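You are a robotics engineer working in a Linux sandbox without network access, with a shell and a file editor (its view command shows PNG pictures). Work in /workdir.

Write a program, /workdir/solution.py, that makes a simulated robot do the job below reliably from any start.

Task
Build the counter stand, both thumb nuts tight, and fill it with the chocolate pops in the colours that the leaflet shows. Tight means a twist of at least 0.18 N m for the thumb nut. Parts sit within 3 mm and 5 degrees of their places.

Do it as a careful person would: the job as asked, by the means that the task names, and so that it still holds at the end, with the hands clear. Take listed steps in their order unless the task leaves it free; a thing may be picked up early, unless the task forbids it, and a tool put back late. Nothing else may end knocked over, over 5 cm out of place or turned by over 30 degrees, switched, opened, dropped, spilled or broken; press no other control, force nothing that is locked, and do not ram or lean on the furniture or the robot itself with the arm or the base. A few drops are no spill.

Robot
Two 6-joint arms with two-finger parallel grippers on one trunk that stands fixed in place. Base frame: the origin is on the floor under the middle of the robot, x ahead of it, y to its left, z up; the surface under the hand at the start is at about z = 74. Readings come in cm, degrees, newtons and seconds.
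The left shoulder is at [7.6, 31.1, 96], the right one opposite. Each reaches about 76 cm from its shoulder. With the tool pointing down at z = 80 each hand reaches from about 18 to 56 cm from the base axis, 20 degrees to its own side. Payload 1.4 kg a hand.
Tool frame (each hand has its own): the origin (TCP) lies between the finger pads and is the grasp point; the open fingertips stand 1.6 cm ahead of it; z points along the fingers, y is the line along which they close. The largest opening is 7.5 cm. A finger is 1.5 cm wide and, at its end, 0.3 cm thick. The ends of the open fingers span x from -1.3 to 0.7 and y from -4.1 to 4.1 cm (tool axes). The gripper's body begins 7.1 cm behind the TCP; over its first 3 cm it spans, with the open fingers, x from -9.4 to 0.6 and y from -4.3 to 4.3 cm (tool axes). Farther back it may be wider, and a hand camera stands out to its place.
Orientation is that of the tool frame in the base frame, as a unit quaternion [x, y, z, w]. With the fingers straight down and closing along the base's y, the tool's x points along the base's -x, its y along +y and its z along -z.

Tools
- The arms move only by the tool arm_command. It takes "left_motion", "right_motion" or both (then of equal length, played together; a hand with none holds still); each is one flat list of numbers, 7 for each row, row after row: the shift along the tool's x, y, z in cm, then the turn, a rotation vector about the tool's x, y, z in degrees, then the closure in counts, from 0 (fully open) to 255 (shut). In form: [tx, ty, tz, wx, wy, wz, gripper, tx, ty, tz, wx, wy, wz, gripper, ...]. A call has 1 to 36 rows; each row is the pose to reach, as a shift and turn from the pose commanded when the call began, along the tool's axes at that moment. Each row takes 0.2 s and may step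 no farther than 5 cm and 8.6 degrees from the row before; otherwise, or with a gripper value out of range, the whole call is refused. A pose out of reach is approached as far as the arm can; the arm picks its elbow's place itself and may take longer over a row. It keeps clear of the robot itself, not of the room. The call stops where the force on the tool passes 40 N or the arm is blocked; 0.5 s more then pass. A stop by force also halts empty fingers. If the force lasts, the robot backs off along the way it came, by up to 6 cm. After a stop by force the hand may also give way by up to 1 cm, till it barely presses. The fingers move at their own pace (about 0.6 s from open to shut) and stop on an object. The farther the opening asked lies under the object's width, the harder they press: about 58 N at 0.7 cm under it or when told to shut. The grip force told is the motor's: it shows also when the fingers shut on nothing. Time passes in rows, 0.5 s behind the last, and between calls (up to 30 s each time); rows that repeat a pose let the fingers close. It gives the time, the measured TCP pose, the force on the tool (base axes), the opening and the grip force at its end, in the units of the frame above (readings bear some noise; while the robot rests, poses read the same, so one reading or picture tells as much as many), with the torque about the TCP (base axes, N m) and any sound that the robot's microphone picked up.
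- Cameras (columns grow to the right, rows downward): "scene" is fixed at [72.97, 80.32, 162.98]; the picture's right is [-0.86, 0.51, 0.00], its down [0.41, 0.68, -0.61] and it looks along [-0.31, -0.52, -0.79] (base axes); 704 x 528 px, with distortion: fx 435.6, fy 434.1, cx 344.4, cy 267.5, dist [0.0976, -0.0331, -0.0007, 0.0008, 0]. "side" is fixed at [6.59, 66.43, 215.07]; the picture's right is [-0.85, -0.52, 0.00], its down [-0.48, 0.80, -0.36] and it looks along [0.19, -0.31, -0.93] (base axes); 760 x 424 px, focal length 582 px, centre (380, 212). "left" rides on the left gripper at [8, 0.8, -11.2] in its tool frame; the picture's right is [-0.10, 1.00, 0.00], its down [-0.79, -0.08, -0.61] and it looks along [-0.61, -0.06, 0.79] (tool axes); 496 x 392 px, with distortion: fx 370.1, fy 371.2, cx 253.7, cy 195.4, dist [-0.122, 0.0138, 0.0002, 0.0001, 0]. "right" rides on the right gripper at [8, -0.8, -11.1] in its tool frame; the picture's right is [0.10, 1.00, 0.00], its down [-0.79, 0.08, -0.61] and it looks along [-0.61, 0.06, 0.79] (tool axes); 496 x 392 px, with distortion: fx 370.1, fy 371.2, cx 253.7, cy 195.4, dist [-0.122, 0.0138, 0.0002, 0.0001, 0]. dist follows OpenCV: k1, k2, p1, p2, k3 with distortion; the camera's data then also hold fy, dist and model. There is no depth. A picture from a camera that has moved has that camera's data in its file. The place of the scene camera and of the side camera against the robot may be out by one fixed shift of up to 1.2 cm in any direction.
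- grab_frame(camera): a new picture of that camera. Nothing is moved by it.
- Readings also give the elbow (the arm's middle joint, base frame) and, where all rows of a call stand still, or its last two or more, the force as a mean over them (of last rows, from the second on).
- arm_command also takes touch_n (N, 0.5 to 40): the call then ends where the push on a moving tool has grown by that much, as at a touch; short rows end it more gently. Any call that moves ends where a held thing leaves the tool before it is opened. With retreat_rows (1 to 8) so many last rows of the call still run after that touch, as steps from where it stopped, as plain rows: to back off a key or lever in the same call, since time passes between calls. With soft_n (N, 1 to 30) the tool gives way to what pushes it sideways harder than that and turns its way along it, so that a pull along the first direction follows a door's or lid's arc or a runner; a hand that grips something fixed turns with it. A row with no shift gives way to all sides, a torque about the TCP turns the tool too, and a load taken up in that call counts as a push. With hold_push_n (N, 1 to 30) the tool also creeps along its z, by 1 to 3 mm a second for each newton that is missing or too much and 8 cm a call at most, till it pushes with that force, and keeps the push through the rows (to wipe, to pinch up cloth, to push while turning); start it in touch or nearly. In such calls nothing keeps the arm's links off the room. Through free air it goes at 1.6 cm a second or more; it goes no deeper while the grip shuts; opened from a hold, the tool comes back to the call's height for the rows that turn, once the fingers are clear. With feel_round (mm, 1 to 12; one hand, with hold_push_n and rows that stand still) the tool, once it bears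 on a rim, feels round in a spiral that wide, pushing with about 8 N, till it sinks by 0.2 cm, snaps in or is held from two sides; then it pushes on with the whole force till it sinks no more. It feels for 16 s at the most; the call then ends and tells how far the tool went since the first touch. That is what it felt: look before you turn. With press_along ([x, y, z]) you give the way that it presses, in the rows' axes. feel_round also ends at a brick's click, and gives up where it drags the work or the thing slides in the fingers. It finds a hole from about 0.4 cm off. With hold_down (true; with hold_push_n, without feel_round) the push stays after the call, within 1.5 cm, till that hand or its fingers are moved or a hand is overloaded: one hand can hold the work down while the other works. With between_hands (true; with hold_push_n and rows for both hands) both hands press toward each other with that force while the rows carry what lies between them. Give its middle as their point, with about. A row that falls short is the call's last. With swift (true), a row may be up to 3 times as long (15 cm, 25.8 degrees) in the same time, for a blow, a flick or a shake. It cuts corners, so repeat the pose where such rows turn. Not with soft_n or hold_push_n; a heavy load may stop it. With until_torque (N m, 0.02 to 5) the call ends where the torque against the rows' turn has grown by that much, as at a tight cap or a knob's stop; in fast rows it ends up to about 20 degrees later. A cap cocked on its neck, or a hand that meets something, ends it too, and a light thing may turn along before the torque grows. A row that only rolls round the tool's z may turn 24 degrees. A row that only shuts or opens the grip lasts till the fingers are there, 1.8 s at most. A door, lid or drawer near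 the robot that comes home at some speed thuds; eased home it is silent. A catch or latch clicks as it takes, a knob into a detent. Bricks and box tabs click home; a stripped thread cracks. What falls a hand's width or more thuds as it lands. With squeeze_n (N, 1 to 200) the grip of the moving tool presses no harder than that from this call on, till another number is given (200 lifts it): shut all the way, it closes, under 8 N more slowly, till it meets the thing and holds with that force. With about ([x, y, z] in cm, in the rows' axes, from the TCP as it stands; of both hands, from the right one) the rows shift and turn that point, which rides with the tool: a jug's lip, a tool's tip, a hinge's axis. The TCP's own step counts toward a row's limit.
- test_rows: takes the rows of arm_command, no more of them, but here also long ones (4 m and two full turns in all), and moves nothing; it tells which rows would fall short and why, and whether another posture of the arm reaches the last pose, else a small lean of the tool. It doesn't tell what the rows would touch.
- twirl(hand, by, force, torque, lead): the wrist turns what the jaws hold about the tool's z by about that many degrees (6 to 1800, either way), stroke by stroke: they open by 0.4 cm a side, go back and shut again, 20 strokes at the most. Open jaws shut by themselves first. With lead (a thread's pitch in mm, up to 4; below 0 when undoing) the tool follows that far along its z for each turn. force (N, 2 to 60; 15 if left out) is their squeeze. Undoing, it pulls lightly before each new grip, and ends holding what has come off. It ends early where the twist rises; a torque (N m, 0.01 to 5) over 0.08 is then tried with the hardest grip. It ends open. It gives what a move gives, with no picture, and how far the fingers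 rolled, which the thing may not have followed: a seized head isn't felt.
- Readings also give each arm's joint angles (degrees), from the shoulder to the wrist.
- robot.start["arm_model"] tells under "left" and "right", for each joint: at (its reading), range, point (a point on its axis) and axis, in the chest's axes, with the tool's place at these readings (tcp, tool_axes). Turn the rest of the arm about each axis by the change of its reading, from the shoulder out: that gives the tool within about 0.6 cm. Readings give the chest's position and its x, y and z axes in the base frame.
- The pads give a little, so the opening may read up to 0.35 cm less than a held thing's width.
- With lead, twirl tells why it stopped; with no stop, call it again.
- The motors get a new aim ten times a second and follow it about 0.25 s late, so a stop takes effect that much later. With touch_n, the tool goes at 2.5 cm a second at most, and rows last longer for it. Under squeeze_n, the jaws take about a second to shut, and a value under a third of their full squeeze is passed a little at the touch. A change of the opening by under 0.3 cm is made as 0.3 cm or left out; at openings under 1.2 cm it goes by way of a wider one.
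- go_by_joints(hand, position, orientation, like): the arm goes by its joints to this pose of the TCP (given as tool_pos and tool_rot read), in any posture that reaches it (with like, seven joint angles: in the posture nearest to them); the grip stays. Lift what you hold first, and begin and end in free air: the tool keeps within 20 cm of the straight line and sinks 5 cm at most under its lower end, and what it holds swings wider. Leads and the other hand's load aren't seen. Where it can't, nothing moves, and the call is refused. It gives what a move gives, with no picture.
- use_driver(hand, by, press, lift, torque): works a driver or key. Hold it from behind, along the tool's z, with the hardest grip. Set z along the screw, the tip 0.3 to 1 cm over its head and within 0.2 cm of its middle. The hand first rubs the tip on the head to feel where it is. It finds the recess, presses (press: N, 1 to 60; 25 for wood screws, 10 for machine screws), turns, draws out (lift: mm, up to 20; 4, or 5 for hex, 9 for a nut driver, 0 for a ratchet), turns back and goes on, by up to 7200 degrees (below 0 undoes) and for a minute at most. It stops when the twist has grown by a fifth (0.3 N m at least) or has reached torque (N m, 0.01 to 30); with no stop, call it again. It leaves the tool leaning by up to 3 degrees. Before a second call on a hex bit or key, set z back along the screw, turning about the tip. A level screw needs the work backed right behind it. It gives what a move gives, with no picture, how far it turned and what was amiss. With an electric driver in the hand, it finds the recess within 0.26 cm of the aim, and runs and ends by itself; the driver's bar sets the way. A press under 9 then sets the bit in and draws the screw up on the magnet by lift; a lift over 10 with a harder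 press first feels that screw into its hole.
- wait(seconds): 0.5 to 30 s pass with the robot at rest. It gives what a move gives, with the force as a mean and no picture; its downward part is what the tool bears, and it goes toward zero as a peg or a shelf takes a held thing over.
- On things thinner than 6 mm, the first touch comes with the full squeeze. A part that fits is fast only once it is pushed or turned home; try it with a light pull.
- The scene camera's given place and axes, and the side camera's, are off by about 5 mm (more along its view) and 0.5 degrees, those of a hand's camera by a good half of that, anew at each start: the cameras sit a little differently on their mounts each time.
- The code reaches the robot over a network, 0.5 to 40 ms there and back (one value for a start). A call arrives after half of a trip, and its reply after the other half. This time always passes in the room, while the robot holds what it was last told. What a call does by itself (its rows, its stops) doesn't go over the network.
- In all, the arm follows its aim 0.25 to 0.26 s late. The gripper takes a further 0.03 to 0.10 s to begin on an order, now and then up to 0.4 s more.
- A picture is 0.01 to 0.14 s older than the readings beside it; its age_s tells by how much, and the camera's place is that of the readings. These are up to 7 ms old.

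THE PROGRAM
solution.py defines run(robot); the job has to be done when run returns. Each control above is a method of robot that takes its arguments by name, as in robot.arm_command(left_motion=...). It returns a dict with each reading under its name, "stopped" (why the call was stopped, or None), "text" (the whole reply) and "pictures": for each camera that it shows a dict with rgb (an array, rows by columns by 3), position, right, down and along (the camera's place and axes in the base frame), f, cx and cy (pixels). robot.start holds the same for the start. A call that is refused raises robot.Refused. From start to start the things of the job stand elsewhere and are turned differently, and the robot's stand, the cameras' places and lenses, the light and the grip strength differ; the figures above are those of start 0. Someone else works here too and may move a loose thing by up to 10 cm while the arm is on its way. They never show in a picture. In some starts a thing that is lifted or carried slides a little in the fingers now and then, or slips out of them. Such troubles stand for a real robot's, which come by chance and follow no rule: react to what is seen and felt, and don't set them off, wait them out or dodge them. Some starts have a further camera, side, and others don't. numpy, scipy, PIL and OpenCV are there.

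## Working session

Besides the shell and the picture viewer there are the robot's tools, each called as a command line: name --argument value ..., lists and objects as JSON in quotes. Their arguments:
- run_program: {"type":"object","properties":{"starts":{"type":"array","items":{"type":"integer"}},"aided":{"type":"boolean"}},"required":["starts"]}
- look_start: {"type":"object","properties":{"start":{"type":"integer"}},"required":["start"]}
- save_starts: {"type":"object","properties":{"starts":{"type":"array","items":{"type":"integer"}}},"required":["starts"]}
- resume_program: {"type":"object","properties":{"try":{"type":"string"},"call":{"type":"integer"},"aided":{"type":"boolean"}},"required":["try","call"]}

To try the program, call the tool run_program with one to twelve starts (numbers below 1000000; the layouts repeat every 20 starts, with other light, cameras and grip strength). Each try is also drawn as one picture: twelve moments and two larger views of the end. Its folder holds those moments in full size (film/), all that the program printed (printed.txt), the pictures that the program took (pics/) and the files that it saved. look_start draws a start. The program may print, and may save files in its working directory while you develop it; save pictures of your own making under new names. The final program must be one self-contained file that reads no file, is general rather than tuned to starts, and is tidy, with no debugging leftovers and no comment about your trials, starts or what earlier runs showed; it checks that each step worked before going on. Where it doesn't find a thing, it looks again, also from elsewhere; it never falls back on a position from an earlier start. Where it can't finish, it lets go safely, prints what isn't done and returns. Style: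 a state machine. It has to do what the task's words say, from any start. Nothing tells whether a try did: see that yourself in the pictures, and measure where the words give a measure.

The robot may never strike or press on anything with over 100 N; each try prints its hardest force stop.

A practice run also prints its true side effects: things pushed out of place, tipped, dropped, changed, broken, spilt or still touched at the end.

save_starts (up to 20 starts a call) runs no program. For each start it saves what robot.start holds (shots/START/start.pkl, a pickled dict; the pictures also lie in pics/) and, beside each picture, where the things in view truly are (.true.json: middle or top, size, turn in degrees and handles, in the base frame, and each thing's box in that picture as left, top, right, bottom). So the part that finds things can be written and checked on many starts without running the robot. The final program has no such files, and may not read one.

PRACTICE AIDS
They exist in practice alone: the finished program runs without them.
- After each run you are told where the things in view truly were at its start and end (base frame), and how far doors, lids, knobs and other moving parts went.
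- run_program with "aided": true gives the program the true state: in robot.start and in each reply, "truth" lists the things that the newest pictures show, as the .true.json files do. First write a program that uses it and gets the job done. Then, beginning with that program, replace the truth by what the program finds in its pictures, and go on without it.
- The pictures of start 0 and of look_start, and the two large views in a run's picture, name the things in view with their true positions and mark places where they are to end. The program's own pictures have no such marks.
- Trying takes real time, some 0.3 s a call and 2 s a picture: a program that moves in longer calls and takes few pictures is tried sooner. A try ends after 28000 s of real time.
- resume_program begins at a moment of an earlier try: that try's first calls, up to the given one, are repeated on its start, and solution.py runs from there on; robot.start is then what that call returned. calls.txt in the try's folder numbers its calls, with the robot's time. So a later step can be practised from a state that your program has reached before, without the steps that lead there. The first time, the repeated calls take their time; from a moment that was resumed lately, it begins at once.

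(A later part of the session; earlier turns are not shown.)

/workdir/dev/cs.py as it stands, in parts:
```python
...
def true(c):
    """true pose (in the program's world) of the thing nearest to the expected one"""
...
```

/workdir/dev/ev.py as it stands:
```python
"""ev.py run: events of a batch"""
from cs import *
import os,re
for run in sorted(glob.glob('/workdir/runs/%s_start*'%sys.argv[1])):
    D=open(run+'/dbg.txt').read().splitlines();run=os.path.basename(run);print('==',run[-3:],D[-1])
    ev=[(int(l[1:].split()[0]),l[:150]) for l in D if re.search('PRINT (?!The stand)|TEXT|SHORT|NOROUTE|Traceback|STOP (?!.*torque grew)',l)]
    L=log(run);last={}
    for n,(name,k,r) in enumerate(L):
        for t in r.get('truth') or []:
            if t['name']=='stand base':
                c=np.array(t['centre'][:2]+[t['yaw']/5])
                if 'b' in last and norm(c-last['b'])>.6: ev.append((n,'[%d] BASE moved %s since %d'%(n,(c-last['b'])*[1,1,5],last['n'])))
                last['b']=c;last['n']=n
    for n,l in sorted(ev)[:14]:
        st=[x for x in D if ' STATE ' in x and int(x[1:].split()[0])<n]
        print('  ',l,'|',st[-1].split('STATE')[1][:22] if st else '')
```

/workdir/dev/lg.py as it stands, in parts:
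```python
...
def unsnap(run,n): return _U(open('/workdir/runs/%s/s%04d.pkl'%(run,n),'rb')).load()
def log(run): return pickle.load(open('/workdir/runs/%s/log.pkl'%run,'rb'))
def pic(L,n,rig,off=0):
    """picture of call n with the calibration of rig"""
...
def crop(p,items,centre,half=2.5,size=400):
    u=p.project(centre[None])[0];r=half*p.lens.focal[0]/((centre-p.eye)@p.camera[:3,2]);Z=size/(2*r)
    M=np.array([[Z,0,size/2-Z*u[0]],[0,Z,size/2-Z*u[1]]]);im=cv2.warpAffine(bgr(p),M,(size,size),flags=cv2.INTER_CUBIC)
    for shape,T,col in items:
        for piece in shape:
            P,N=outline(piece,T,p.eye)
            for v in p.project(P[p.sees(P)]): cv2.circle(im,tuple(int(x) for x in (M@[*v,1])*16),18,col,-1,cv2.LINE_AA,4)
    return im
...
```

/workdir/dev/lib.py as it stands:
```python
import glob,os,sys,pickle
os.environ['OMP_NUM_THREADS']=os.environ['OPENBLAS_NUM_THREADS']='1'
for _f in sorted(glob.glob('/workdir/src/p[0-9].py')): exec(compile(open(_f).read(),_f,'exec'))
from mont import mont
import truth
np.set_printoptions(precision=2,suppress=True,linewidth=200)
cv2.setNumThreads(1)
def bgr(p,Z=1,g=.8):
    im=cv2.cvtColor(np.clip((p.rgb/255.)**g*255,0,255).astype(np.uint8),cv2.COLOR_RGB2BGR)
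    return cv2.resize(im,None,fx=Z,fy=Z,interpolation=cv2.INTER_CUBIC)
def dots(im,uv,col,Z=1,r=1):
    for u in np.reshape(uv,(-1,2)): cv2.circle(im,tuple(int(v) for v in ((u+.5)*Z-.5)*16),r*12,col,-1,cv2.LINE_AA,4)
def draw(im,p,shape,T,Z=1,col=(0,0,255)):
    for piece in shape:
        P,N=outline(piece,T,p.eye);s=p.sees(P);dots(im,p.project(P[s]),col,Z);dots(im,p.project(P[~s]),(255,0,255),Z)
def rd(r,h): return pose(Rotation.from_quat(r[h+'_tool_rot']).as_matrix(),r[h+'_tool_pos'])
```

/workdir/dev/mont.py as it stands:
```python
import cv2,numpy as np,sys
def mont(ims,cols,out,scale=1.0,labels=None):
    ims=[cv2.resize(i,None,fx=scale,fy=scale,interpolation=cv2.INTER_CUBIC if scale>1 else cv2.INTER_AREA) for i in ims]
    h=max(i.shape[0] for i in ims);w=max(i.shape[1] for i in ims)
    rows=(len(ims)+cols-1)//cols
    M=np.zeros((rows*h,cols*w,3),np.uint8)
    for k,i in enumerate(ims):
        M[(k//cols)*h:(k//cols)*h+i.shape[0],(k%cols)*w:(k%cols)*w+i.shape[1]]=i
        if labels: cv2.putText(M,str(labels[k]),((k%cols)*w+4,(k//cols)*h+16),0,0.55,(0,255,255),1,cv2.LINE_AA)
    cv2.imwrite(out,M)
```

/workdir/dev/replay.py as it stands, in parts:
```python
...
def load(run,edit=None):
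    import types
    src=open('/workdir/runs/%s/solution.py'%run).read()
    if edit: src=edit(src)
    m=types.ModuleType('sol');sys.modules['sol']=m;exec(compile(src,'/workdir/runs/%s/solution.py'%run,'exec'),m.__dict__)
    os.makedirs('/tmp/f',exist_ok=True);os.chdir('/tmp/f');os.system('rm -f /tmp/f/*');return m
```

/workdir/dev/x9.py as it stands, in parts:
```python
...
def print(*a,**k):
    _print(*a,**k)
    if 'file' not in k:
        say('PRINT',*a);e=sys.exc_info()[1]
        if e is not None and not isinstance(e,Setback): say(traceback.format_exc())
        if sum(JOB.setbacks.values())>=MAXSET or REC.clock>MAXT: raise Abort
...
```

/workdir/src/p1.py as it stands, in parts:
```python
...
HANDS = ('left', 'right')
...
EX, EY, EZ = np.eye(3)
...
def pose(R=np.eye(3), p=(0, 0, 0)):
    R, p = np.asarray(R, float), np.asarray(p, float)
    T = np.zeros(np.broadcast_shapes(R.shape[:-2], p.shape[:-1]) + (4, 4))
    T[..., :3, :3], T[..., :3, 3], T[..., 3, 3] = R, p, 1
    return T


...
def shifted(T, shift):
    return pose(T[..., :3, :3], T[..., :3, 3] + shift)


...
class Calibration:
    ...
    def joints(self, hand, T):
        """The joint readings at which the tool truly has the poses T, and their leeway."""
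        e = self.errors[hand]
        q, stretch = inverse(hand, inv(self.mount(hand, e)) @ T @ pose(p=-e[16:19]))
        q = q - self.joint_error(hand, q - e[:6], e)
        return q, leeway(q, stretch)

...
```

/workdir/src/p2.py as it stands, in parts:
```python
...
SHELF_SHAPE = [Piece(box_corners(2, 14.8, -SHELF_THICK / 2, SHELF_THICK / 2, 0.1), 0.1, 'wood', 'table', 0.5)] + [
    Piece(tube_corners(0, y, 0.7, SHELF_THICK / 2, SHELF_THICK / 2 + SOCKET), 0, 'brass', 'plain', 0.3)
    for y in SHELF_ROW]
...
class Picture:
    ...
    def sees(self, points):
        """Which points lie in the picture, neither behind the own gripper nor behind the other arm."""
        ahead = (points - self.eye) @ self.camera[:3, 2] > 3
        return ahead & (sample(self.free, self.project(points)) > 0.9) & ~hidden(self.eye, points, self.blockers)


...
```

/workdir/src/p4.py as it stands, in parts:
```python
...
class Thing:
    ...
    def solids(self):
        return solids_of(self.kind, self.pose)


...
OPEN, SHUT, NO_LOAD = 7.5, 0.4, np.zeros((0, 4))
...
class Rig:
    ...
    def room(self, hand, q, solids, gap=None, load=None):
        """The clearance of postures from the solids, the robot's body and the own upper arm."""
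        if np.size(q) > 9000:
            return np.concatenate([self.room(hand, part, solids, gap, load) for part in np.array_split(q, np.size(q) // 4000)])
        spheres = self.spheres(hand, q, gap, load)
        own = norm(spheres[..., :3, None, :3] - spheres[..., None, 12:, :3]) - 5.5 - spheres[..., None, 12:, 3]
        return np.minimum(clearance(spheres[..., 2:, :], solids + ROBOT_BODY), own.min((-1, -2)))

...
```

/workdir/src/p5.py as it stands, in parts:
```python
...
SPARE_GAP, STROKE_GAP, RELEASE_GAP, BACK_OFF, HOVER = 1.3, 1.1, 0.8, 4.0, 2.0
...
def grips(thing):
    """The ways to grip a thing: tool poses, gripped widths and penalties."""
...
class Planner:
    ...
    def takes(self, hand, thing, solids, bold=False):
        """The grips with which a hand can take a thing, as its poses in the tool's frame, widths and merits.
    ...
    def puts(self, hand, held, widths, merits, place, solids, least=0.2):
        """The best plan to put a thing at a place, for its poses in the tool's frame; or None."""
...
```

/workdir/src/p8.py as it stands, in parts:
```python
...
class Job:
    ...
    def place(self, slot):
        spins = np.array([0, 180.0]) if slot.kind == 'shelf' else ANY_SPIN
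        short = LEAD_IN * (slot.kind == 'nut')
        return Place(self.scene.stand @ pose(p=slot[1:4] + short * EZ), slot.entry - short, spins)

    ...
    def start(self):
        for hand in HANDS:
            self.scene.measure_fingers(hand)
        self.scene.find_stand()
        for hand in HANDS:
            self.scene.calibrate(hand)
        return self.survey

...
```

```bash
cd /workdir; cat src/p8.py; cd dev; python ev.py 022
```

```text
# ---------------------------------------------------------------------------------- the machine

# A place on the stand: the kind that belongs there, its middle, and how deep it goes on or in.
Slot = namedtuple('Slot', 'kind x y z entry')
RODS = (ROD_Y, -ROD_Y)
FRAME = ([Slot('pillar', ROW_X, y, BASE_TOP + PILLAR_HEIGHT / 2, ROD_TOP - BASE_TOP) for y in RODS]
         + [Slot('shelf', ROW_X, 0, SHELF_TOP - SHELF_THICK / 2, ROD_TOP - SHELF_TOP + SHELF_THICK)]
         + [Slot('nut', ROW_X, y, SHELF_TOP + NUT_HEIGHT / 2, ROD_TOP - SHELF_TOP) for y in RODS])
SOCKETS = [(ROW_X, y, SHELF_TOP + STICK) for y in SHELF_ROW] + [(-ROW_X, y, BASE_TOP + STICK) for y in BASE_ROW]


PATIENCE = 6


class Job:
    """The state machine. Each state is a method that gives the next one; a setback leads to recover."""

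    def __init__(self, robot):
        self.rig = Rig(robot)
        self.scene, self.planner = Scene(self.rig), Planner(self.rig)
        self.hands = Hands(self.rig, self.scene, self.planner)
        self.slots, self.done, self.endangered, self.setbacks, self.drags = [], set(), [], Counter(), Counter()
        self.slot, self.thing, self.plan, self.resting = None, None, None, None
        self.troubles = (Setback, robot.Refused, ValueError, IndexError, cv2.error)

    def run(self, state):
        while state:
            try:
                state = state()
            except self.troubles as trouble:
                print('%s: %s' % (state.__name__, trouble))
                self.setbacks[self.slot] += 1
                state = self.recover if self.setbacks[self.slot] < PATIENCE + 4 else self.finish

    def place(self, slot):
        spins = np.array([0, 180.0]) if slot.kind == 'shelf' else ANY_SPIN
        short = LEAD_IN * (slot.kind == 'nut')
        return Place(self.scene.stand @ pose(p=slot[1:4] + short * EZ), slot.entry - short, spins)

    def finished_stand(self):
        return [solid for slot in self.slots for solid in solids_of(slot.kind, self.place(slot).pose)]

    def seen_at(self, slot, seat, pictures):
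        """The thing that the pictures show at a slot, in the stand's frame, and whether it sits there well."""
        stand = self.scene.stand
        slack = 1.5 if slot.kind in FLAVOURS else 1
        seen, merit = refit(pictures, slot.kind, stand @ seat, slack ** 2 * spread([2] * 3, [0.3, 0.3, 0.2]), 12 * slack)
        thing = Thing(slot.kind, inv(stand) @ seen, merit)
        miss = (apply(thing.pose, PROBES[slot.kind]) - apply(seat, PROBES[slot.kind])) * [0.7, 0.7, 1]
        return thing, merit > 0.15 and norm(miss).max() < 0.45 * slack and angle_between(thing.pose[:3, 2], EZ) < 12

    def confirm(self, slot, seat, pictures):
        """Makes sure that a thing sits at its slot, with closer looks where the pictures leave doubt."""
        scene = self.scene
        scene.mounted[slot] = Thing(slot.kind, seat)
        for _ in range(4):
            if pictures and self.seen_at(slot, seat, pictures[-2:])[1]:
                return
            points = place_spheres(scene.stand @ seat, spheres_of(slot.kind))[:, :3]
            pictures = pictures + [scene.close_look(points, 20, scene.solids(slot), earlier=pictures)]
        del scene.mounted[slot]
        self.done.discard(slot)
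        raise Setback('the %s does not sit in its place' % slot.kind)

    # ---- ways to get at one of some things; each gives the state that sets about it, or None

    def plan_direct(self, things, slot):
        plans = [(self.planner.direct(thing, self.place(slot), self.scene.solids(thing)), thing) for thing in things]
        self.plan, self.thing = max(plans, key=lambda pair: pair[0].merit if pair[0] else -np.inf)
        self.resting = None
        return self.plan and self.pick

    def plan_relay(self, things, slot, bold=False):
        planner, scene = self.planner, self.scene
        for self.thing in things:
            solids = scene.solids(self.thing)
            holds = {hand: planner.takes(hand, self.thing, solids, bold) for hand in HANDS}
            self.plan = planner.relay(holds, slot.kind, self.place(slot), scene.spots, solids, self.finished_stand())
            if self.plan:
                self.resting = Place(self.plan.target, 0.5, ANY_SPIN)
                return self.pick
        return None

    def plan_drag(self, things, most):
        for self.thing in things:
            self.plan = self.drags[self.thing.kind] < most and self.planner.drag(self.thing, self.scene.solids(self.thing))
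            if self.plan:
                return self.drag
        return None

    # ---- the states

    def start(self):
        for hand in HANDS:
            self.scene.measure_fingers(hand)
        self.scene.find_stand()
        for hand in HANDS:
            self.scene.calibrate(hand)
        return self.survey

    def survey(self):
        scene = self.scene
        try:
            scene.sweep(scene.cells())
            scene.take_stock()
        finally:
            scene.pictures = []
        if not self.slots:
            pops = [Slot(flavour, *at, SOCKET) for flavour, at in zip(scene.read_leaflet(), SOCKETS)]
            far = {slot: min(norm(self.place(slot).pose[:3, 3] - shoulder(hand)) for hand in HANDS) for slot in pops}
            self.slots = FRAME + sorted(pops, key=lambda slot: (-slot.x * scene.stand[0, 0], -far[slot]))
        fixed = solids_of('base', scene.stand) + [s for thing in scene.fixtures for s in thing.solids] + self.finished_stand()
        self.endangered = [thing for thing in scene.loose if thing.kind in FLAVOURS + ('nut',)
                           and not self.planner.can_take(thing, fixed)]
        return self.choose

    def choose(self):
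        scene = self.scene
        waiting = [slot for slot in self.slots if slot not in self.done and (slot in FRAME or self.setbacks[slot] < PATIENCE)]
        if not waiting or self.setbacks[waiting[0]] >= PATIENCE:
            return self.check
        self.slot = slot = waiting[0]
        if slot in scene.mounted:
            return self.screw
        for thing in self.endangered:
            homes = [home for home in waiting if home.kind == thing.kind]
            state = thing in scene.loose and homes and (self.plan_relay([thing], homes[-1]) or self.plan_drag([thing], 2))
            if state:
                return state
        things = [thing for thing in scene.loose if thing.kind == slot.kind]
        if not things:
            raise Setback('no %s was found' % slot.kind)
        state = (self.plan_direct(things, slot) or self.plan_relay(things, slot) or self.plan_drag(things, 2)
                 or self.plan_relay(things, slot, bold=True) or self.plan_drag(things, 5))
        if not state:
            raise Setback('no %s can be taken' % slot.kind)
        return state

    def drag(self):
        self.drags[self.thing.kind] += 1
        self.hands.drag(self.thing, self.plan)
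        return self.survey

    def pick(self):
        self.hands.pick(self.thing, self.plan)
        return self.set_down if self.resting else self.put

    def set_down(self):
        self.hands.set_down(self.resting)
        return self.choose

    def put(self):
        hands, slot, hand = self.hands, self.slot, self.hands.hold.hand
        if hands.plan_put(self.place(slot)) is None:
            return self.put_aside
        seat = hands.insert(self.place(slot))
        hands.let_go()
        self.scene.mounted[slot] = Thing(slot.kind, seat)
        self.confirm(slot, seat, hands.look_at_work(hand))
        if slot.kind != 'nut':
            self.done.add(slot)
        return self.choose

    def put_aside(self):
        """Chooses where to set the held thing down, so as to take it anew."""
        scene, hold = self.scene, self.hands.hold
        holds = {hold.hand: (hold.grip[None], np.array([hold.width]), np.zeros(1))}
        plan = self.planner.relay(holds, hold.kind, self.place(self.slot), scene.spots, scene.solids(), self.finished_stand())
        self.resting = Place(plan.target, 0.5, ANY_SPIN) if plan else Place(hold.origin, 0.5, np.zeros(1))
        return self.set_down

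    def screw(self):
        self.hands.screw(self.slot)
        self.done.add(self.slot)
        return self.choose

    def recover(self):
        """Draws back, finds the stand again, and goes on with what is held or looks over the table anew."""
        scene, hands = self.scene, self.hands
        hands.free()
        if not self.slots and len(scene.calibration.sights) < 12:
            return self.start
        idle = [hand for hand in HANDS if not len(self.rig.load[hand])]
        for hand in idle:
            if self.rig.set_gap(hand, SHUT, SQUEEZE['slack']) > SHUT + 0.4:
                self.rig.set_gap(hand, self.rig.gap(hand) + RELEASE_GAP)
                raise Setback('something is between the fingers')
        if hands.hold:
            self.rig.park(hands.hold.hand, scene.solids())
        scene.calibration.new_place(4)
        scene.find_stand(idle)
        if hands.hold:
            return self.put_aside if self.resting or self.setbacks[self.slot] % 2 == 0 else self.put
        if self.slot in scene.mounted and self.slot not in self.done:
            self.confirm(self.slot, scene.mounted[self.slot].pose, [])
            if self.slot.kind != 'nut':
                self.done.add(self.slot)
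            return self.choose
        return self.survey

    def check(self):
        """Looks over the finished stand."""
        scene, pictures = self.scene, []
        shown = [slot for slot in self.slots if slot in self.done and slot.kind != 'pillar']
        for hand in HANDS:
            self.rig.set_gap(hand, SHUT)
        for _ in range(2 * bool(shown)):
            points = apply(scene.stand, [slot[1:4] for slot in shown])
            pictures.append(scene.close_look(points + 2 * EZ, 28, [], earlier=pictures))
        for self.slot in shown:
            self.confirm(self.slot, scene.mounted[self.slot].pose, pictures)
        return self.finish

    def finish(self):
        """Lets go, takes the arms away and tells what is not done."""
        hands = self.hands
        for step in (hands.free, hands.give_up, *[partial(self.rig.park, hand, self.scene.unexplored()) for hand in HANDS]):
            try:
                step()
            except self.troubles as trouble:
                print('finish: %s' % trouble)
        left = ['%s at y = %+.0f cm' % (slot.kind, slot.y) for slot in self.slots if slot not in self.done]
        print('Not done: ' + (', '.join(left) or 'the whole job') if left or not self.slots else 'The stand is built and filled.')


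def run(robot):
    job = Job(robot)
    job.run(job.start)
== 144 [987 1526s] END cpu 85.39 MB 403
== 145 [1375 2278s] END cpu 239.06 MB 347
   [687 1175s] PRINT pick: the fingers did not close on the white |  pick ('white', 4.2, -
   [1221 1998s] NOROUTE right [ 62.73  27.26  23.3   26.23   1.98 -96.51] [  77.64   33.92   -8.33   67.42  -27.04 -106.17] [-6.84  0.79] |  pick ('white', -4.2, 
   [1225 2010s] PRINT pick: the white is not where it was |  pick ('white', -4.2, 
== 147 [977 1579s] END cpu 90.14 MB 310
   [30 50s] NOROUTE right [  61.35   39.08  -36.84   81.39  -29.04 -108.55] [  68.5    -9.15   28.76   35.84  -33.63 -109.6 ] [1.64 2.8 ] | 
== 148 [1537 2424s] END cpu 234.13 MB 399
   [32 48s] NOROUTE right [  61.57    9.61   30.94    2.69  -25.11 -110.11] [ 70.67  45.31 -37.02  70.48 -44.82 -85.37] [2.38 3.  ] | 
   [630 1035s] STOP stopped in row 5 (left hand): the held thing left the tool; the commanded pose is now the measured one |  pick ('nut', 4.2, -12
   [632 1036s] PRINT pick: the nut left the hand |  pick ('nut', 4.2, -12
   [1268 2009s] PRINT set_down: the milk cannot be set down from this grip |  pick ('milk', -4.2, 1
   [1328 2109s] PRINT put: the left arm was stopped: stopped in row 6 (left hand): the held thing left the tool; the commanded pose is now the measured o |  put ('milk', -4.2, 10
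   [1328 2109s] STOP stopped in row 6 (left hand): the held thing left the tool; the commanded pose is now the measured one |  put ('milk', -4.2, 10
== 150 [1177 1832s] END cpu 120.28 MB 331
   [33 51s] NOROUTE right [  69.8    43.62  -26.6    67.21  -46.03 -108.3 ] [  68.22    9.54   23.98   26.14  -43.54 -102.61] [2.52 1.72] | 
   [34 55s] NOROUTE right [  69.8    43.61  -26.62   67.23  -46.03 -108.3 ] [  68.22    9.54   23.98   26.14  -43.54 -102.61] [3.   1.72] | 
   [166 256s] PRINT choose: no pillar was found |  put ('pillar', 4.2, 1
== 151 [1397 2346s] END cpu 253.95 MB 446
   [15 22s] SHORT ['ch, approached as far as the arm can: row 25 (row 25: the arm would meet the other arm; short by 0.8 cm and 4.0 degrees)'] | 
   [113 203s] PRINT put: the left arm was stopped: stopped in row 21 (left hand): the held thing left the tool; the commanded pose is now the measured on |  put ('pillar', 4.2, 1
   [113 203s] STOP stopped in row 21 (left hand): the held thing left the tool; the commanded pose is now the measured one |  put ('pillar', 4.2, 1
   [113 203s] TEXT ['heard: thud'] |  put ('pillar', 4.2, 1
   [461 780s] PRINT put: the left arm was stopped: stopped in row 7 (left hand): the held thing left the tool; the commanded pose is now the measured one |  put ('nut', 4.2, -12.
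   [461 780s] STOP stopped in row 7 (left hand): the held thing left the tool; the commanded pose is now the measured one |  put ('nut', 4.2, -12.
   [832 1416s] SHORT ['and out of reach, approached as far as the arm can: row 2 (row 2: the arm is stretched; short by 0.5 cm and 0.0 degrees)'] |  pick ('white', -4.2, 
   [881 1493s] PRINT put: the left arm was stopped: stopped in row 7 (left hand): the held thing left the tool; the commanded pose is now the measured on |  put ('ruby', -4.2, 0.
   [881 1493s] STOP stopped in row 7 (left hand): the held thing left the tool; the commanded pose is now the measured one |  put ('ruby', -4.2, 0.
   [1135 1914s] PRINT put: the left arm was stopped: stopped in row 21 (left hand): the held thing left the tool; the commanded pose is now the measured  |  put ('ruby', 4.2, 8.1
   [1135 1914s] STOP stopped in row 21 (left hand): the held thing left the tool; the commanded pose is now the measured one |  put ('ruby', 4.2, 8.1
   [1135 1914s] TEXT ['heard: thud'] |  put ('ruby', 4.2, 8.1
== 153 [1249 2020s] END cpu 149.23 MB 440
   [833 1362s] SHORT ["h, approached as far as the arm can: row 2 (row 2: the arm would meet the robot's body; short by 0.4 cm and 1.0 degrees)"] |  pick ('white', -4.2, 
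   [834 1363s] SHORT ["h, approached as far as the arm can: row 2 (row 2: the arm would meet the robot's body; short by 0.8 cm and 1.0 degrees)"] |  pick ('white', -4.2, 
   [835 1369s] PRINT pick: the fingers did not close on the white |  pick ('white', -4.2, 
   [963 1572s] NOROUTE right [  73.6    65.57  -39.16   46.72  -37.13 -103.18] [-55. -25.  15.  65.   0.   0.] [0.39 3.  ] |  put ('milk', -4.2, 10
   [964 1577s] NOROUTE right [  73.6    65.53  -39.11   46.64  -37.11 -103.09] [-55. -25.  15.  65.   0.   0.] [0.38 3.  ] |  put ('milk', -4.2, 10
   [964 1577s] PRINT put: no free way for the left arm |  put ('milk', -4.2, 10
== 154 [1153 1838s] END cpu 130.23 MB 390
== 155 [1001 1567s] END cpu 88.55 MB 385
== 156 [537 911s] END cpu 232.02 MB 454
   [176 266s] PRINT choose: no shelf can be taken |  put ('pillar', 4.2, -
   [254 386s] PRINT choose: no shelf can be taken |  survey ('shelf', 4.2,
   [326 525s] PRINT choose: no shelf can be taken |  survey ('shelf', 4.2,
   [370 608s] PRINT choose: no shelf can be taken |  survey ('shelf', 4.2,
   [420 691s] PRINT choose: no shelf can be taken |  survey ('shelf', 4.2,
   [470 778s] PRINT choose: no shelf can be taken |  survey ('shelf', 4.2,
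   [537 911s] PRINT Not done: shelf at y = +0 cm, nut at y = +12 cm, nut at y = -12 cm, ruby at y = +8 cm, ruby at y = -8 cm, milk at y = +3 cm, white at |  finish ('shelf', 4.2,
== 157 [1316 2087s] END cpu 185.98 MB 362
   [499 793s] PRINT pick: the nut is not where it was |  pick ('nut', 4.2, -12
   [1189 1875s] STOP stopped in row 25 (left hand): the arm was blocked; the commanded pose is now the measured one |  pick ('milk', -4.2, 1
   [1193 1881s] STOP stopped in row 1 (left hand): the force on the tool passed its limit at 40 N (the readings are from after the stop); the commanded p |  pick ('milk', -4.2, 1
   [1197 1890s] PRINT put: the left arm was stopped: stopped in row 16 (left hand): the held thing left the tool; the commanded pose is now the measured  |  put ('milk', -4.2, 10
   [1197 1890s] STOP stopped in row 16 (left hand): the held thing left the tool; the commanded pose is now the measured one |  put ('milk', -4.2, 10
   [1197] BASE moved [-4.3 -1.8 15. ] since 1196 |  put ('milk', -4.2, 10
== 158 [1248 1973s] END cpu 153.86 MB 397
   [159 239s] PRINT put: the left arm was stopped: stopped in row 9 (left hand): the held thing left the tool; the commanded pose is now the measured one |  put ('pillar', 4.2, -
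   [159 239s] STOP stopped in row 9 (left hand): the held thing left the tool; the commanded pose is now the measured one |  put ('pillar', 4.2, -
   [159] BASE moved [-1.  -5.9 -1. ] since 158 |  put ('pillar', 4.2, -
   [403 664s] PRINT pick: the fingers did not close on the nut |  pick ('nut', 4.2, -12
   [403] BASE moved [-0.9 -0.1 -3. ] since 402 |  pick ('nut', 4.2, -12
   [1082 1707s] PRINT choose: no white can be taken |  put ('ruby', -4.2, 0.
```

```bash
cd /workdir/runs/022_start156; ls | head -30; ls | wc -l; grep -v ' cam \| slide \| gap ' dbg.txt | awk -F'[[ ]' '$2<=260' | cut -c1-330 | tail -50
```

```text
calls.txt
cases.pkl
d0095_left.jpg
d0101_left.jpg
d0106_left.jpg
d0106_right.jpg
d0133_left.jpg
d0133_right.jpg
d0137_left.jpg
d0144_left.jpg
d0150_left.jpg
d0150_right.jpg
d0176_left.jpg
d0176_right.jpg
dbg.txt
film
film.png
log.pkl
pics
printed.txt
s0045.pkl
s0091.pkl
s0101.pkl
s0133.pkl
s0144.pkl
s0176.pkl
s0182.pkl
s0254.pkl
s0260.pkl
s0326.pkl
40
[45 73s] STATE survey None
[91 157s] STOCK [('shelf', [20.7, 42.2, 75.2], 1.0), ('nut', [21.8, 11.1, 75.1], 0.79), ('ruby', [29.9, -9.2, 75.6], 0.8), ('ruby', [59.3, -2.9, 75.7], 0.78), ('milk', [51.4, 52.5, 75.4], 0.59), ('white', [37.9, 57.0, 75.5], 0.76), ('nut', [56.8, 67.6, 74.9], 0.88), ('milk', [20.4, 64.3, 75.3], 0.61), ('milk', [29.6, 59.0, 75.5]
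[91 157s] STATE pick ('pillar', 4.2, 12.5)
[91 157s] PLAN pillar [53.31 32.38 76.58] left 40.79  w 2.40 tilt 7 7
[95 168s]  refit pillar [-0.    0.43  0.05  0.25  0.08  0.35] 0.85
[101 175s]  refit pillar [ 0.16  0.87 -0.    0.09 -0.02  0.04] 0.78
[101 175s]  MEAS [17.14 -0.13  5.28] 1.9 TRUE (array([16.8 , -0.19,  4.8 ]), 1, 88.0)
[101 175s] STATE put ('pillar', 4.2, 12.5)
[103 184s]  WATCH True
[106 185s]  refit pillar [ 0.18 -0.56  0.    0.06 -0.06 -0.16] 0.51
[106 185s]  MEAS [ 4.21 12.3  14.18] 0.3 TRUE (array([ 4.22, 12.33, 14.1 ]), 1, 119.0)
[127 206s] LOWER pillar -0.05 mouth 7.20 [ 0.01  0.3  -0.14 -0.04 -0.07  0.05] [ 4.24 12.57  4.65] 0.3 TRUE (array([ 4.22, 12.53,  4.7 ]), 1, 120.0)
[133 211s]  refit pillar [-0.12  0.36 -0.39  0.04  0.05  0.02] 0.78
[133 211s] SEEN pillar [0.05 0.05 0.02] tilt 0.4 0.78 True TRUE (array([ 4.22, 12.53,  4.7 ]), 0, 120.0)
[133 211s] STATE pick ('pillar', 4.2, -12.5)
[133 211s] PLAN pillar [53.7  42.03 76.53] left 40.76  w 2.40 tilt 14 14
[137 216s]  refit pillar [-0.05  0.53  0.14  0.06 -0.1   0.29] 0.86
[144 224s]  refit pillar [ 0.    0.26 -0.01  0.09  0.02  0.09] 0.82
[144 224s]  MEAS [17.34  9.42  5.17] 1.5 TRUE (array([17.26,  9.3 ,  4.8 ]), 1, 9.0)
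[144 224s] STATE put ('pillar', 4.2, -12.5)
[147 240s]  WATCH True
[150 241s]  refit pillar [-0.22 -0.67  0.    0.09  0.   -0.13] 0.48
[150 241s]  MEAS [  4.27 -12.27  14.73] 1.3 TRUE (array([  4.29, -12.28,  14.6 ]), 2, -30.0)
[170 261s] LOWER pillar -0.00 mouth 7.20 [-0.02 -0.1   0.03 -0.02  0.05  0.  ] [  4.22 -12.55   4.7 ] 0.1 TRUE (array([  4.18, -12.47,   4.7 ]), 0, -30.0)
[176 266s]  refit pillar [ 0.05 -0.03  0.29  0.    0.01  0.05] 0.70
[176 266s] SEEN pillar [0.   0.01 0.05] tilt 0.1 0.70 True TRUE (array([  4.18, -12.47,   4.7 ]), 0, -30.0)
[176 266s] PRINT choose: no shelf can be taken
[176 266s] STATE recover ('shelf', 4.2, 0.0)
[182 274s] STATE survey ('shelf', 4.2, 0.0)
[254 386s] STOCK [('shelf', [20.6, 42.2, 75.2], 1.0), ('ruby', [45.1, -14.3, 75.5], 0.84), ('milk', [20.3, 64.0, 75.5], 0.62), ('milk', [29.6, 58.8, 75.7], 0.59), ('milk', [51.4, 52.5, 75.5], 0.65), ('nut', [21.8, 11.2, 74.9], 0.88), ('ruby', [59.4, -2.9, 75.4], 0.83), ('ruby', [29.8, -9.3, 75.5], 0.81), ('white', [63.2, 18.9, 7
[254 386s] PRINT choose: no shelf can be taken
[254 386s] STATE recover ('shelf', 4.2, 0.0)
[260 416s] STATE survey ('shelf', 4.2, 0.0)
```

```bash
cd /workdir/dev; cat > tmp.py <<'E'
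from lg import *
L=log('022_start156')
last=None
for n,(name,k,r) in enumerate(L[:260]):
    for t in r.get('truth') or []:
        if 'shelf' in t['name']:
            c=(t['name'],tuple(np.round(t['centre'],1)),t['yaw'],t['tilt'])
            key=t['name']
            last=last or {}
            if last.get(key)!=c: print(n,name,c)
            last[key]=c
E
python tmp.py
```

```text
0 start ('stand shelf', (np.float64(21.7), np.float64(42.4), np.float64(76.0)), 88.0, 21)
15 arm_command ('shelf rest', (np.float64(26.0), np.float64(35.0), np.float64(74.6)), -90.0, 0)
```

```bash
cd /workdir/dev; cat > tmp.py <<'E'
from lg import *
import json
for f in sorted(glob.glob('/workdir/shots/*/start.pkl'),key=lambda f:int(f.split('/')[-2])):
    d=f[:-10];seen={}
    for j in glob.glob(d+'/pics/*.true.json')+glob.glob(d+'/*.true.json'):
        J=json.load(open(j));J=J['things'] if isinstance(J,dict) and 'things' in J else J
        for t in J:
            if 'shelf' in t['name']: seen[t['name']]=(t['centre'],t['yaw'],t['tilt'])
    print(d.split('/')[-1],seen)
for run in sorted(glob.glob('/workdir/runs/02[0-2]_start*')):
    try: L=log(run.split('/')[-1])
    except Exception as e: continue
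    seen={}
    for n,(name,k,r) in enumerate(L[:100]):
        for t in r.get('truth') or []:
            if 'shelf' in t['name']: seen.setdefault(t['name'],(t['centre'],t['yaw'],t['tilt']))
    print(run[-12:],seen)
E
python tmp.py; ls /workdir/runs/022_start156/pics | head -20; ls /workdir/runs/022_start156/film
```

```text
0 {'stand shelf': ([31.0, 20.0, 76.6], -90.0, 0)}
1 {'stand shelf': ([34.6, 11.4, 76.6], -92.0, 0)}
2 {'stand shelf': ([34.4, 15.0, 76.6], -92.0, 0)}
3 {'stand shelf': ([27.7, 27.9, 76.6], 90.0, 0)}
4 {'stand shelf': ([31.5, 6.8, 76.6], -92.0, 0), 'shelf rest': ([31.5, 6.8, 74.6], -92.0, 0)}
5 {'stand shelf': ([28.5, 28.2, 76.4], -89.0, 4)}
6 {'stand shelf': ([34.9, 26.0, 76.6], -84.0, 0)}
7 {'stand shelf': ([30.8, 11.5, 76.6], -93.0, 0)}
8 {'stand shelf': ([34.5, 15.7, 76.6], -97.0, 0)}
9 {'stand shelf': ([42.9, 14.8, 76.6], -88.0, 0)}
10 {'stand shelf': ([37.9, 11.1, 76.6], -91.0, 0)}
11 {'stand shelf': ([25.6, 36.5, 76.6], -89.0, 0), 'shelf rest': ([25.6, 36.5, 74.6], -89.0, 0)}
12 {'stand shelf': ([31.0, 33.7, 76.6], -90.0, 0)}
13 {'stand shelf': ([27.8, 28.1, 76.6], 78.0, 0)}
14 {'stand shelf': ([37.1, 23.2, 76.6], -87.0, 0)}
15 {'stand shelf': ([30.2, 9.4, 76.6], -99.0, 0)}
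16 {'stand shelf': ([21.7, 42.4, 76.0], 88.0, 21)}
17 {'stand shelf': ([36.4, 13.3, 76.6], -88.0, 0)}
18 {'stand shelf': ([30.6, 16.1, 76.6], -90.0, 0)}
19 {'stand shelf': ([30.9, 14.6, 76.6], -96.0, 0)}
020_start120 {'stand shelf': ([31.0, 20.0, 76.6], -90.0, 0)}
020_start126 {'stand shelf': ([34.9, 26.0, 76.6], -84.0, 0)}
020_start128 {'stand shelf': ([34.5, 15.7, 76.6], -97.0, 0)}
020_start129 {'stand shelf': ([42.9, 14.8, 76.6], -88.0, 0)}
020_start130 {'stand shelf': ([37.9, 11.1, 76.6], -91.0, 0)}
020_start131 {'stand shelf': ([25.6, 36.5, 76.6], -89.0, 0)}
020_start132 {'stand shelf': ([31.0, 33.7, 76.6], -90.0, 0)}
020_start134 {'stand shelf': ([37.1, 23.2, 76.6], -87.0, 0)}
020_start139 {'stand shelf': ([30.9, 14.6, 76.6], -96.0, 0)}
020_start141 {'stand shelf': ([34.6, 11.4, 76.6], -92.0, 0)}
020_start142 {'stand shelf': ([34.4, 15.0, 76.6], -92.0, 0)}
020_start143 {'stand shelf': ([27.7, 27.9, 76.6], 90.0, 0)}
021_start120 {'stand shelf': ([31.0, 20.0, 76.6], -90.0, 0), 'shelf rest': ([31.0, 20.0, 74.6], -90.0, 0)}
021_start126 {'stand shelf': ([34.9, 26.0, 76.6], -84.0, 0), 'shelf rest': ([36.5, 21.3, 74.6], -91.0, 0)}
021_start128 {'stand shelf': ([34.5, 15.7, 76.6], -97.0, 0), 'shelf rest': ([34.5, 15.7, 74.6], -97.0, 0)}
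021_start129 {'stand shelf': ([42.9, 14.8, 76.6], -88.0, 0), 'shelf rest': ([42.9, 14.8, 74.6], -88.0, 0)}
021_start132 {'stand shelf': ([31.0, 33.7, 76.6], -90.0, 0), 'shelf rest': ([30.3, 28.8, 74.6], -82.0, 0)}
021_start134 {'stand shelf': ([37.1, 23.2, 76.6], -87.0, 0), 'shelf rest': ([37.1, 23.2, 74.6], -87.0, 0)}
021_start139 {'stand shelf': ([30.9, 14.6, 76.6], -96.0, 0), 'shelf rest': ([30.9, 14.6, 74.6], -96.0, 0)}
021_start141 {'stand shelf': ([34.6, 11.4, 76.6], -92.0, 0), 'shelf rest': ([34.6, 11.4, 74.6], -92.0, 0)}
021_start142 {'stand shelf': ([34.4, 15.0, 76.6], -92.0, 0), 'shelf rest': ([34.4, 15.0, 74.6], -92.0, 0)}
021_start143 {'stand shelf': ([27.7, 27.9, 76.6], 90.0, 0), 'shelf rest': ([29.6, 27.6, 74.6], -85.0, 0)}
022_start144 {'stand shelf': ([31.5, 6.8, 76.6], -92.0, 0), 'shelf rest': ([31.5, 6.8, 74.6], -92.0, 0)}
022_start145 {'stand shelf': ([28.5, 28.2, 76.4], -89.0, 4), 'shelf rest': ([31.0, 40.0, 74.6], -90.0, 0)}
022_start147 {'stand shelf': ([30.8, 11.5, 76.6], -93.0, 0), 'shelf rest': ([30.8, 11.5, 74.6], -93.0, 0)}
022_start148 {'stand shelf': ([34.5, 15.7, 76.6], -97.0, 0), 'shelf rest': ([34.5, 15.7, 74.6], -97.0, 0)}
022_start150 {'stand shelf': ([37.9, 11.1, 76.6], -91.0, 0), 'shelf rest': ([37.9, 11.1, 74.6], -91.0, 0)}
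022_start151 {'stand shelf': ([25.6, 36.5, 76.6], -89.0, 0), 'shelf rest': ([25.6, 36.5, 74.6], -89.0, 0)}
022_start153 {'stand shelf': ([27.8, 28.1, 76.6], 78.0, 0), 'shelf rest': ([28.9, 27.9, 74.6], -87.0, 0)}
022_start154 {'stand shelf': ([37.1, 23.2, 76.6], -87.0, 0), 'shelf rest': ([37.1, 23.2, 74.6], -87.0, 0)}
022_start155 {'stand shelf': ([30.2, 9.4, 76.6], -99.0, 0), 'shelf rest': ([30.2, 9.4, 74.6], -99.0, 0)}
022_start156 {'stand shelf': ([21.7, 42.4, 76.0], 88.0, 21), 'shelf rest': ([26.0, 35.0, 74.6], -90.0, 0)}
022_start157 {'stand shelf': ([36.4, 13.3, 76.6], -88.0, 0), 'shelf rest': ([36.4, 13.3, 74.6], -88.0, 0)}
022_start158 {'stand shelf': ([30.6, 16.1, 76.6], -90.0, 0), 'shelf rest': ([30.6, 16.1, 74.6], -90.0, 0)}
000_left.json
000_left.png
000_right.json
000_right.png
000_scene.json
000_scene.png
000_side.json
000_side.png
003_left.json
003_left.png
007_right.json
007_right.png
012_left.json
012_left.png
016_left.json
016_left.png
021_left.json
021_left.png
025_left.json
025_left.png
00_0s.png
01_29s.png
02_52s.png
03_99s.png
04_146s.png
05_188s.png
06_235s.png
07_292s.png
08_381s.png
09_585s.png
10_750s.png
11_911s.png
```

```bash
cd /workdir/dev; cat > tmp.py <<'E'
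from lg import *
from mont import mont
run='022_start156';L=log(run)
j=unsnap(run,91)
P=[]
for n,(name,k,r) in enumerate(L[:92]):
    if name=='grab_frame' and n>12:
        p=pic(L,n,j.rig);c=np.array([21.7,42.4,76.])
        pts=np.array([c,c+[0,13,0],c-[0,13,0]])
        if p.sees(pts).sum()>=2: P.append((n,p))
sh=[t for t in j.scene.loose if t.kind=='shelf'][0];print(sh.pose)
print([n for n,p in P])
ims=[crop(p,[(SHELF_SHAPE,sh.pose,(0,0,255))],np.array([21.7,42.4,76.]),18,600) for n,p in P[:6]]
mont(ims,3,'/workdir/v/a.png',1,[str(n) for n,p in P[:6]])
E
python tmp.py
```

```text
[[ 0.95  0.04 -0.3  20.66]
 [-0.04  1.    0.01 42.2 ]
 [ 0.3   0.    0.96 75.24]
 [ 0.    0.    0.    1.  ]]
[14, 18, 30, 33]
```

View /workdir/v/a.png

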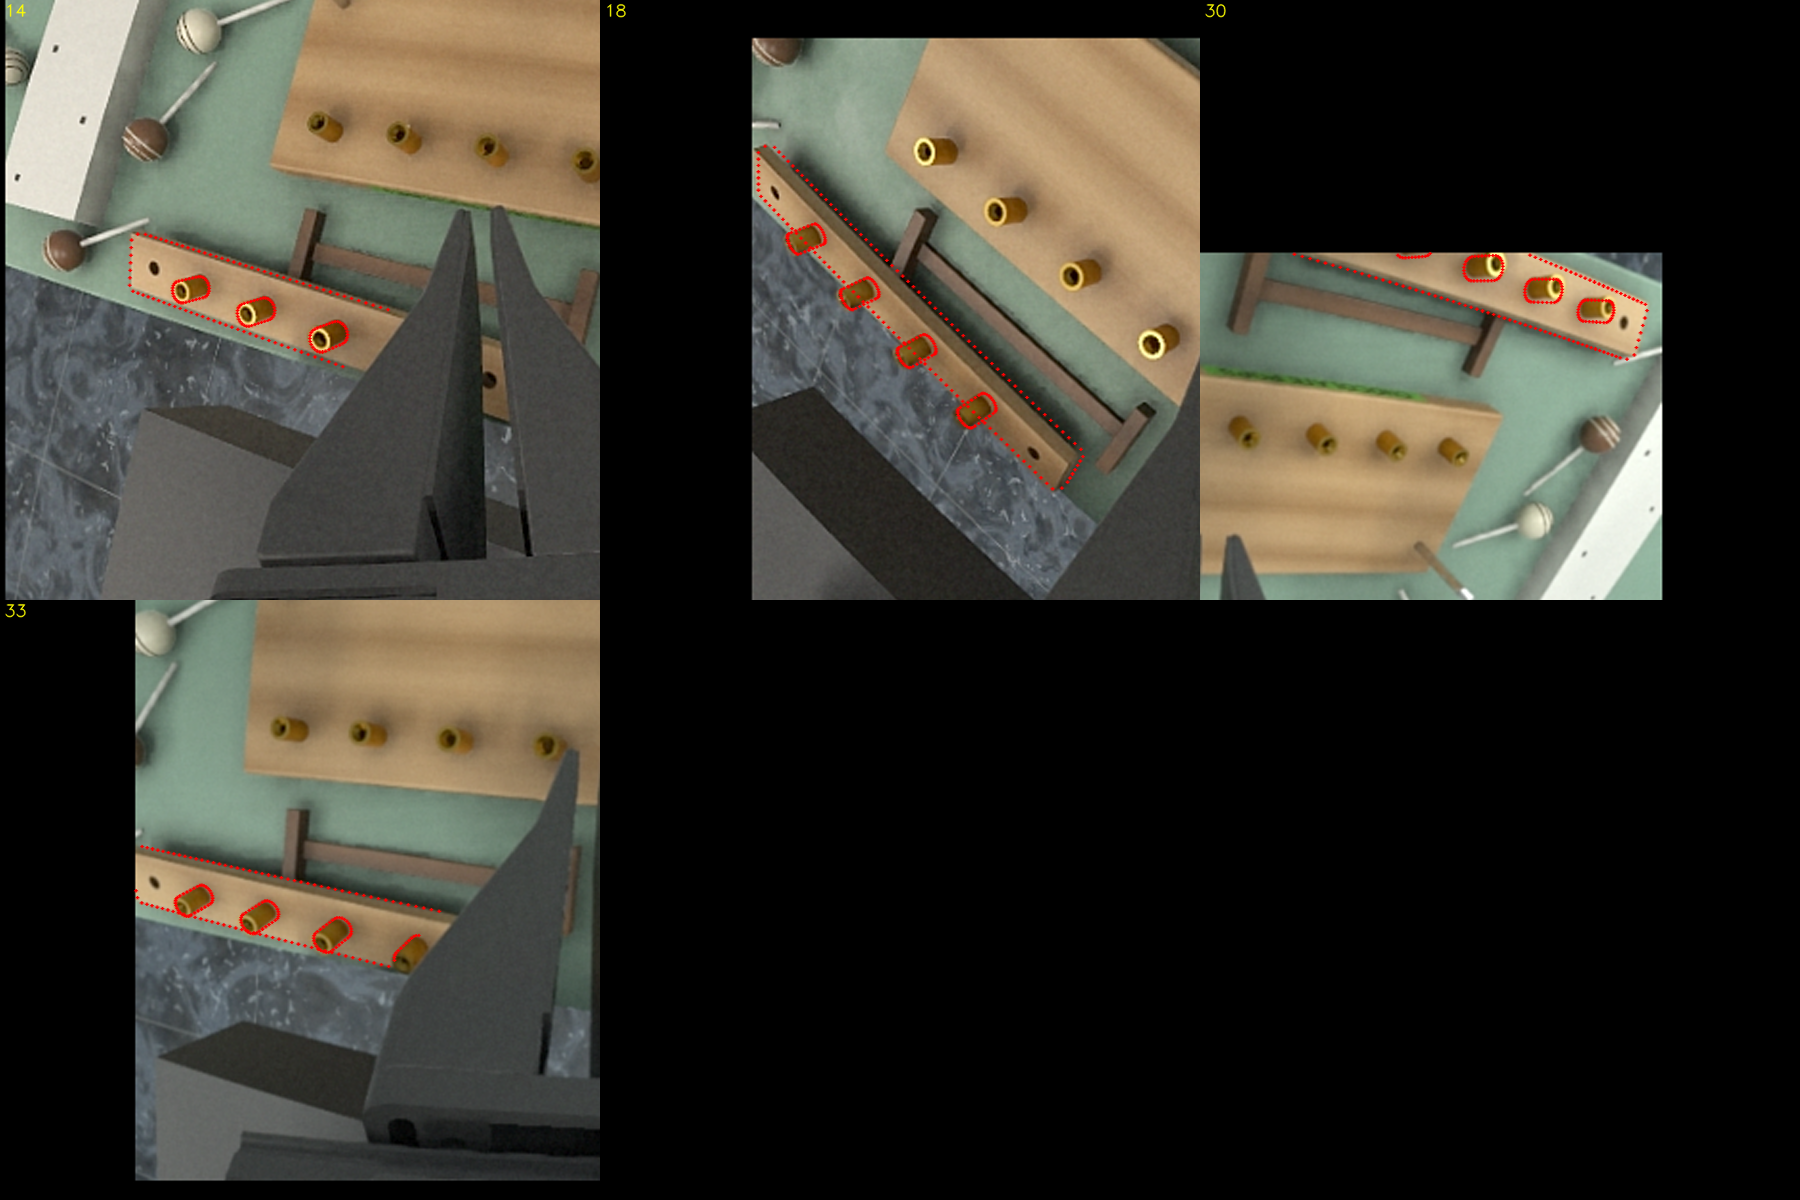

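```bash
cd /workdir/dev; cat > tmp.py <<'E'
from lg import *
run='022_start156';L=log(run)
j=unsnap(run,176);j.rig.reply=L[176][2]
sh=[t for t in j.scene.loose if t.kind=='shelf'][0];P=j.planner
slot=j.slots[2];solids=j.scene.solids(sh)
tools,widths,pen=grips(sh);print(len(tools),(widths==4).sum())
for hand in HANDS:
    ways = np.stack([tools, tools @ pose(p=-1.3 * EZ), tools @ pose(p=-2.6 * EZ), tools @ pose(p=-BACK_OFF * EZ),shifted(tools, 2.5 * EZ)], 1)
    q,m=P.joints(hand,ways);m=m.min(1)
    print(hand,'reach',(m>1).sum(),((m>1)&(widths==4)).sum())
    for k in np.flatnonzero((widths==4)):
        r=[j.rig.room(hand,q[k],s,5.3,NO_LOAD).min() for s in ([],solids,sh.solids)]
        if hand=='left': print(k,tools[k,:3,2].round(2),tools[k,:3,1].round(2),round(m[k],1),np.round(r,2),q[k,0].round(0))
    h,w,me=P.takes(hand,sh,solids);print(hand,len(h),me.max(initial=-99),np.unique(w))
    if len(h): print(P.puts(hand,h,w,me,j.place(slot),solids))
print(j.scene.stand)
E
python tmp.py; ls /workdir/runs | grep '116$\|t16$'
```

```text
198 0
left reach 109 0
left 5 1.9282051753683564 [1.4]
None
right reach 0 0
right 0 -99.0 []
[[ 1.   -0.01  0.   36.37]
 [ 0.01  1.    0.   32.28]
 [ 0.    0.    1.   74.  ]
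 [ 0.    0.    0.    1.  ]]
008_start116
```

```bash
cd /workdir; sed -n 1,289p src/p1.py | grep -n "def \|^[A-Z_, ]* = " ; sed -n '/^def inverse/,/^class Calibration/p' src/p1.py
```

```text
14:TABLE = 74.0
15:HANDS = ('left', 'right')
16:OTHER = {'left': 'right', 'right': 'left'}
17:EX, EY, EZ = np.eye(3)
18:RNG = np.random.default_rng(0)
27:def norm(v):
31:def unit(v):
36:def vec(*columns):
40:def grid(*axes):
44:def heading(angle):
48:def bearing(v):
52:def angle_between(a, b):
56:def rot(v):
61:def rotvec(R):
65:def pose(R=np.eye(3), p=(0, 0, 0)):
67:    T = np.zeros(np.broadcast_shapes(R.shape[:-2], p.shape[:-1]) + (4, 4))
72:def flat(x, y, yaw=0.0, z=TABLE):
76:def along(p, z, x=(0.6, 0.64, 0.48)):
83:def inv(T):
84:    R = np.swapaxes(T[..., :3, :3], -1, -2)
88:def apply(T, points):
96:def shifted(T, shift):
100:def twisted(T, twist):
104:def twist_to(A, B):
110:def turned(T, turn, pivot):
112:    R = rot(turn)
116:def spread(*sigmas):
122:SIDE = {'left': 1, 'right': -1}
123:JOINT_AXES = np.array([EZ, EY, EY, EY, EZ, EX])
124:LINKS = np.array([[0, 0, 0], [2, 0, 0], [0, 0, 26.4], [24.5, 0, 6], [7.4, 0, 0], [0, 0, 0]])
125:FLANGE_TO_TOOL = pose([[0, 0, 1], [0, 1, 0], [-1, 0, 0]], [16.63, 0, -4.4])
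126:JOINT_LOW = np.array([-110, -88, -76, -88, -88, -118.0])
127:JOINT_HIGH = np.array([110, 118, 85, 88, 88, 118.0])
130:def shoulder(hand):
134:def camera_mount(hand):
139:def joint_frames(hand, q):
146:def forward(hand, q):
150:def inverse(hand, T):
171:def leeway(q, stretch):
183:    MEAN = np.hstack([np.zeros(6), [0.008, 0.002, 0.04, 0.017], np.zeros(15)])
184:    SIGMA = np.hstack([[0.2] * 3, [2.5] * 3, [0.008, 0.006, 0.015, 0.015], [0.47] * 3, [0.63] * 3,
186:    SCATTER = spread([0.08] * 3, [0.05] * 3)
189:    def __init__(self):
197:    def stand(self):
200:    def new_place(self, drift, place=None):
207:    def joint_error(hand, q, e):
215:    def mount(hand, e):
218:    def tool(self, hand, q, e=None):
222:    def lens(self, hand, e=None):
226:    def camera(self, hand, q, e=None):
229:    def joints(self, hand, T):
236:    def camera_doubt(self, hand, q):
239:        J = twist_to(camera, self.camera(hand, q, self.errors[hand] + 1e-3 * np.eye(25))).T / 1e-3
242:            J = twist_to(camera, flat(*(self.places[-1] + 1e-3 * np.eye(3)).T) @ inv(self.stand) @ camera).T / 1e-3
246:    def add_sight(self, hand, q, camera, weight):
252:    def solve(self):
277:                    W = s.weight / (1 + (miss @ s.weight @ miss / 25 if len(sights) > 4 else 0))
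def inverse(hand, T):
    """Joint angles for tool poses, elbow up, and by how much the arm could stretch farther."""
    x, y, z = (T[..., :3, i] for i in range(3))
    wrist = T[..., :3, 3] - 4.4 * x - 16.63 * z - shoulder(hand)
    swing = bearing(wrist)
    out, side = heading(swing), heading(swing + 90)
    pitch = np.arctan2(-z[..., 2], (z * out).sum(-1))
    normal = out * np.sin(pitch)[..., None] + EZ * np.cos(pitch)[..., None]
    roll = np.arctan2((y * normal).sum(-1), -(x * normal).sum(-1))
    yaw = np.arcsin(np.clip((z * side).sum(-1), -1, 1))
    r = norm(wrist[..., :2]) - 2 - 7.4 * np.cos(pitch)
    h = wrist[..., 2] + 7.4 * np.sin(pitch)
    upper, fore = 26.4, np.hypot(24.5, 6)
    bend = np.arccos(np.clip((r * r + h * h - upper ** 2 - fore ** 2) / (2 * upper * fore), -1, 1))
    lift = np.arctan2(r, h) - np.arctan2(fore * np.sin(bend), upper + fore * np.cos(bend))
    elbow = bend - np.arctan2(24.5, 6)
    nod = (pitch - lift - elbow + np.pi) % (2 * np.pi) - np.pi
    q = np.degrees(vec(np.radians(swing), lift, elbow, nod, yaw, roll))
    return q, upper + fore - np.hypot(r, h)


def leeway(q, stretch):
    """How far a posture is from its limits, in degrees; 1 cm of stretch counts as 10, and a straight arm as beyond."""
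    joints = np.minimum(q - JOINT_LOW, JOINT_HIGH - q)[..., [0, 1, 3, 4, 5]].min(-1)
    return np.minimum(np.minimum(joints, JOINT_HIGH[2] - q[..., 2]), 10 * stretch - 3)


class Calibration:
```

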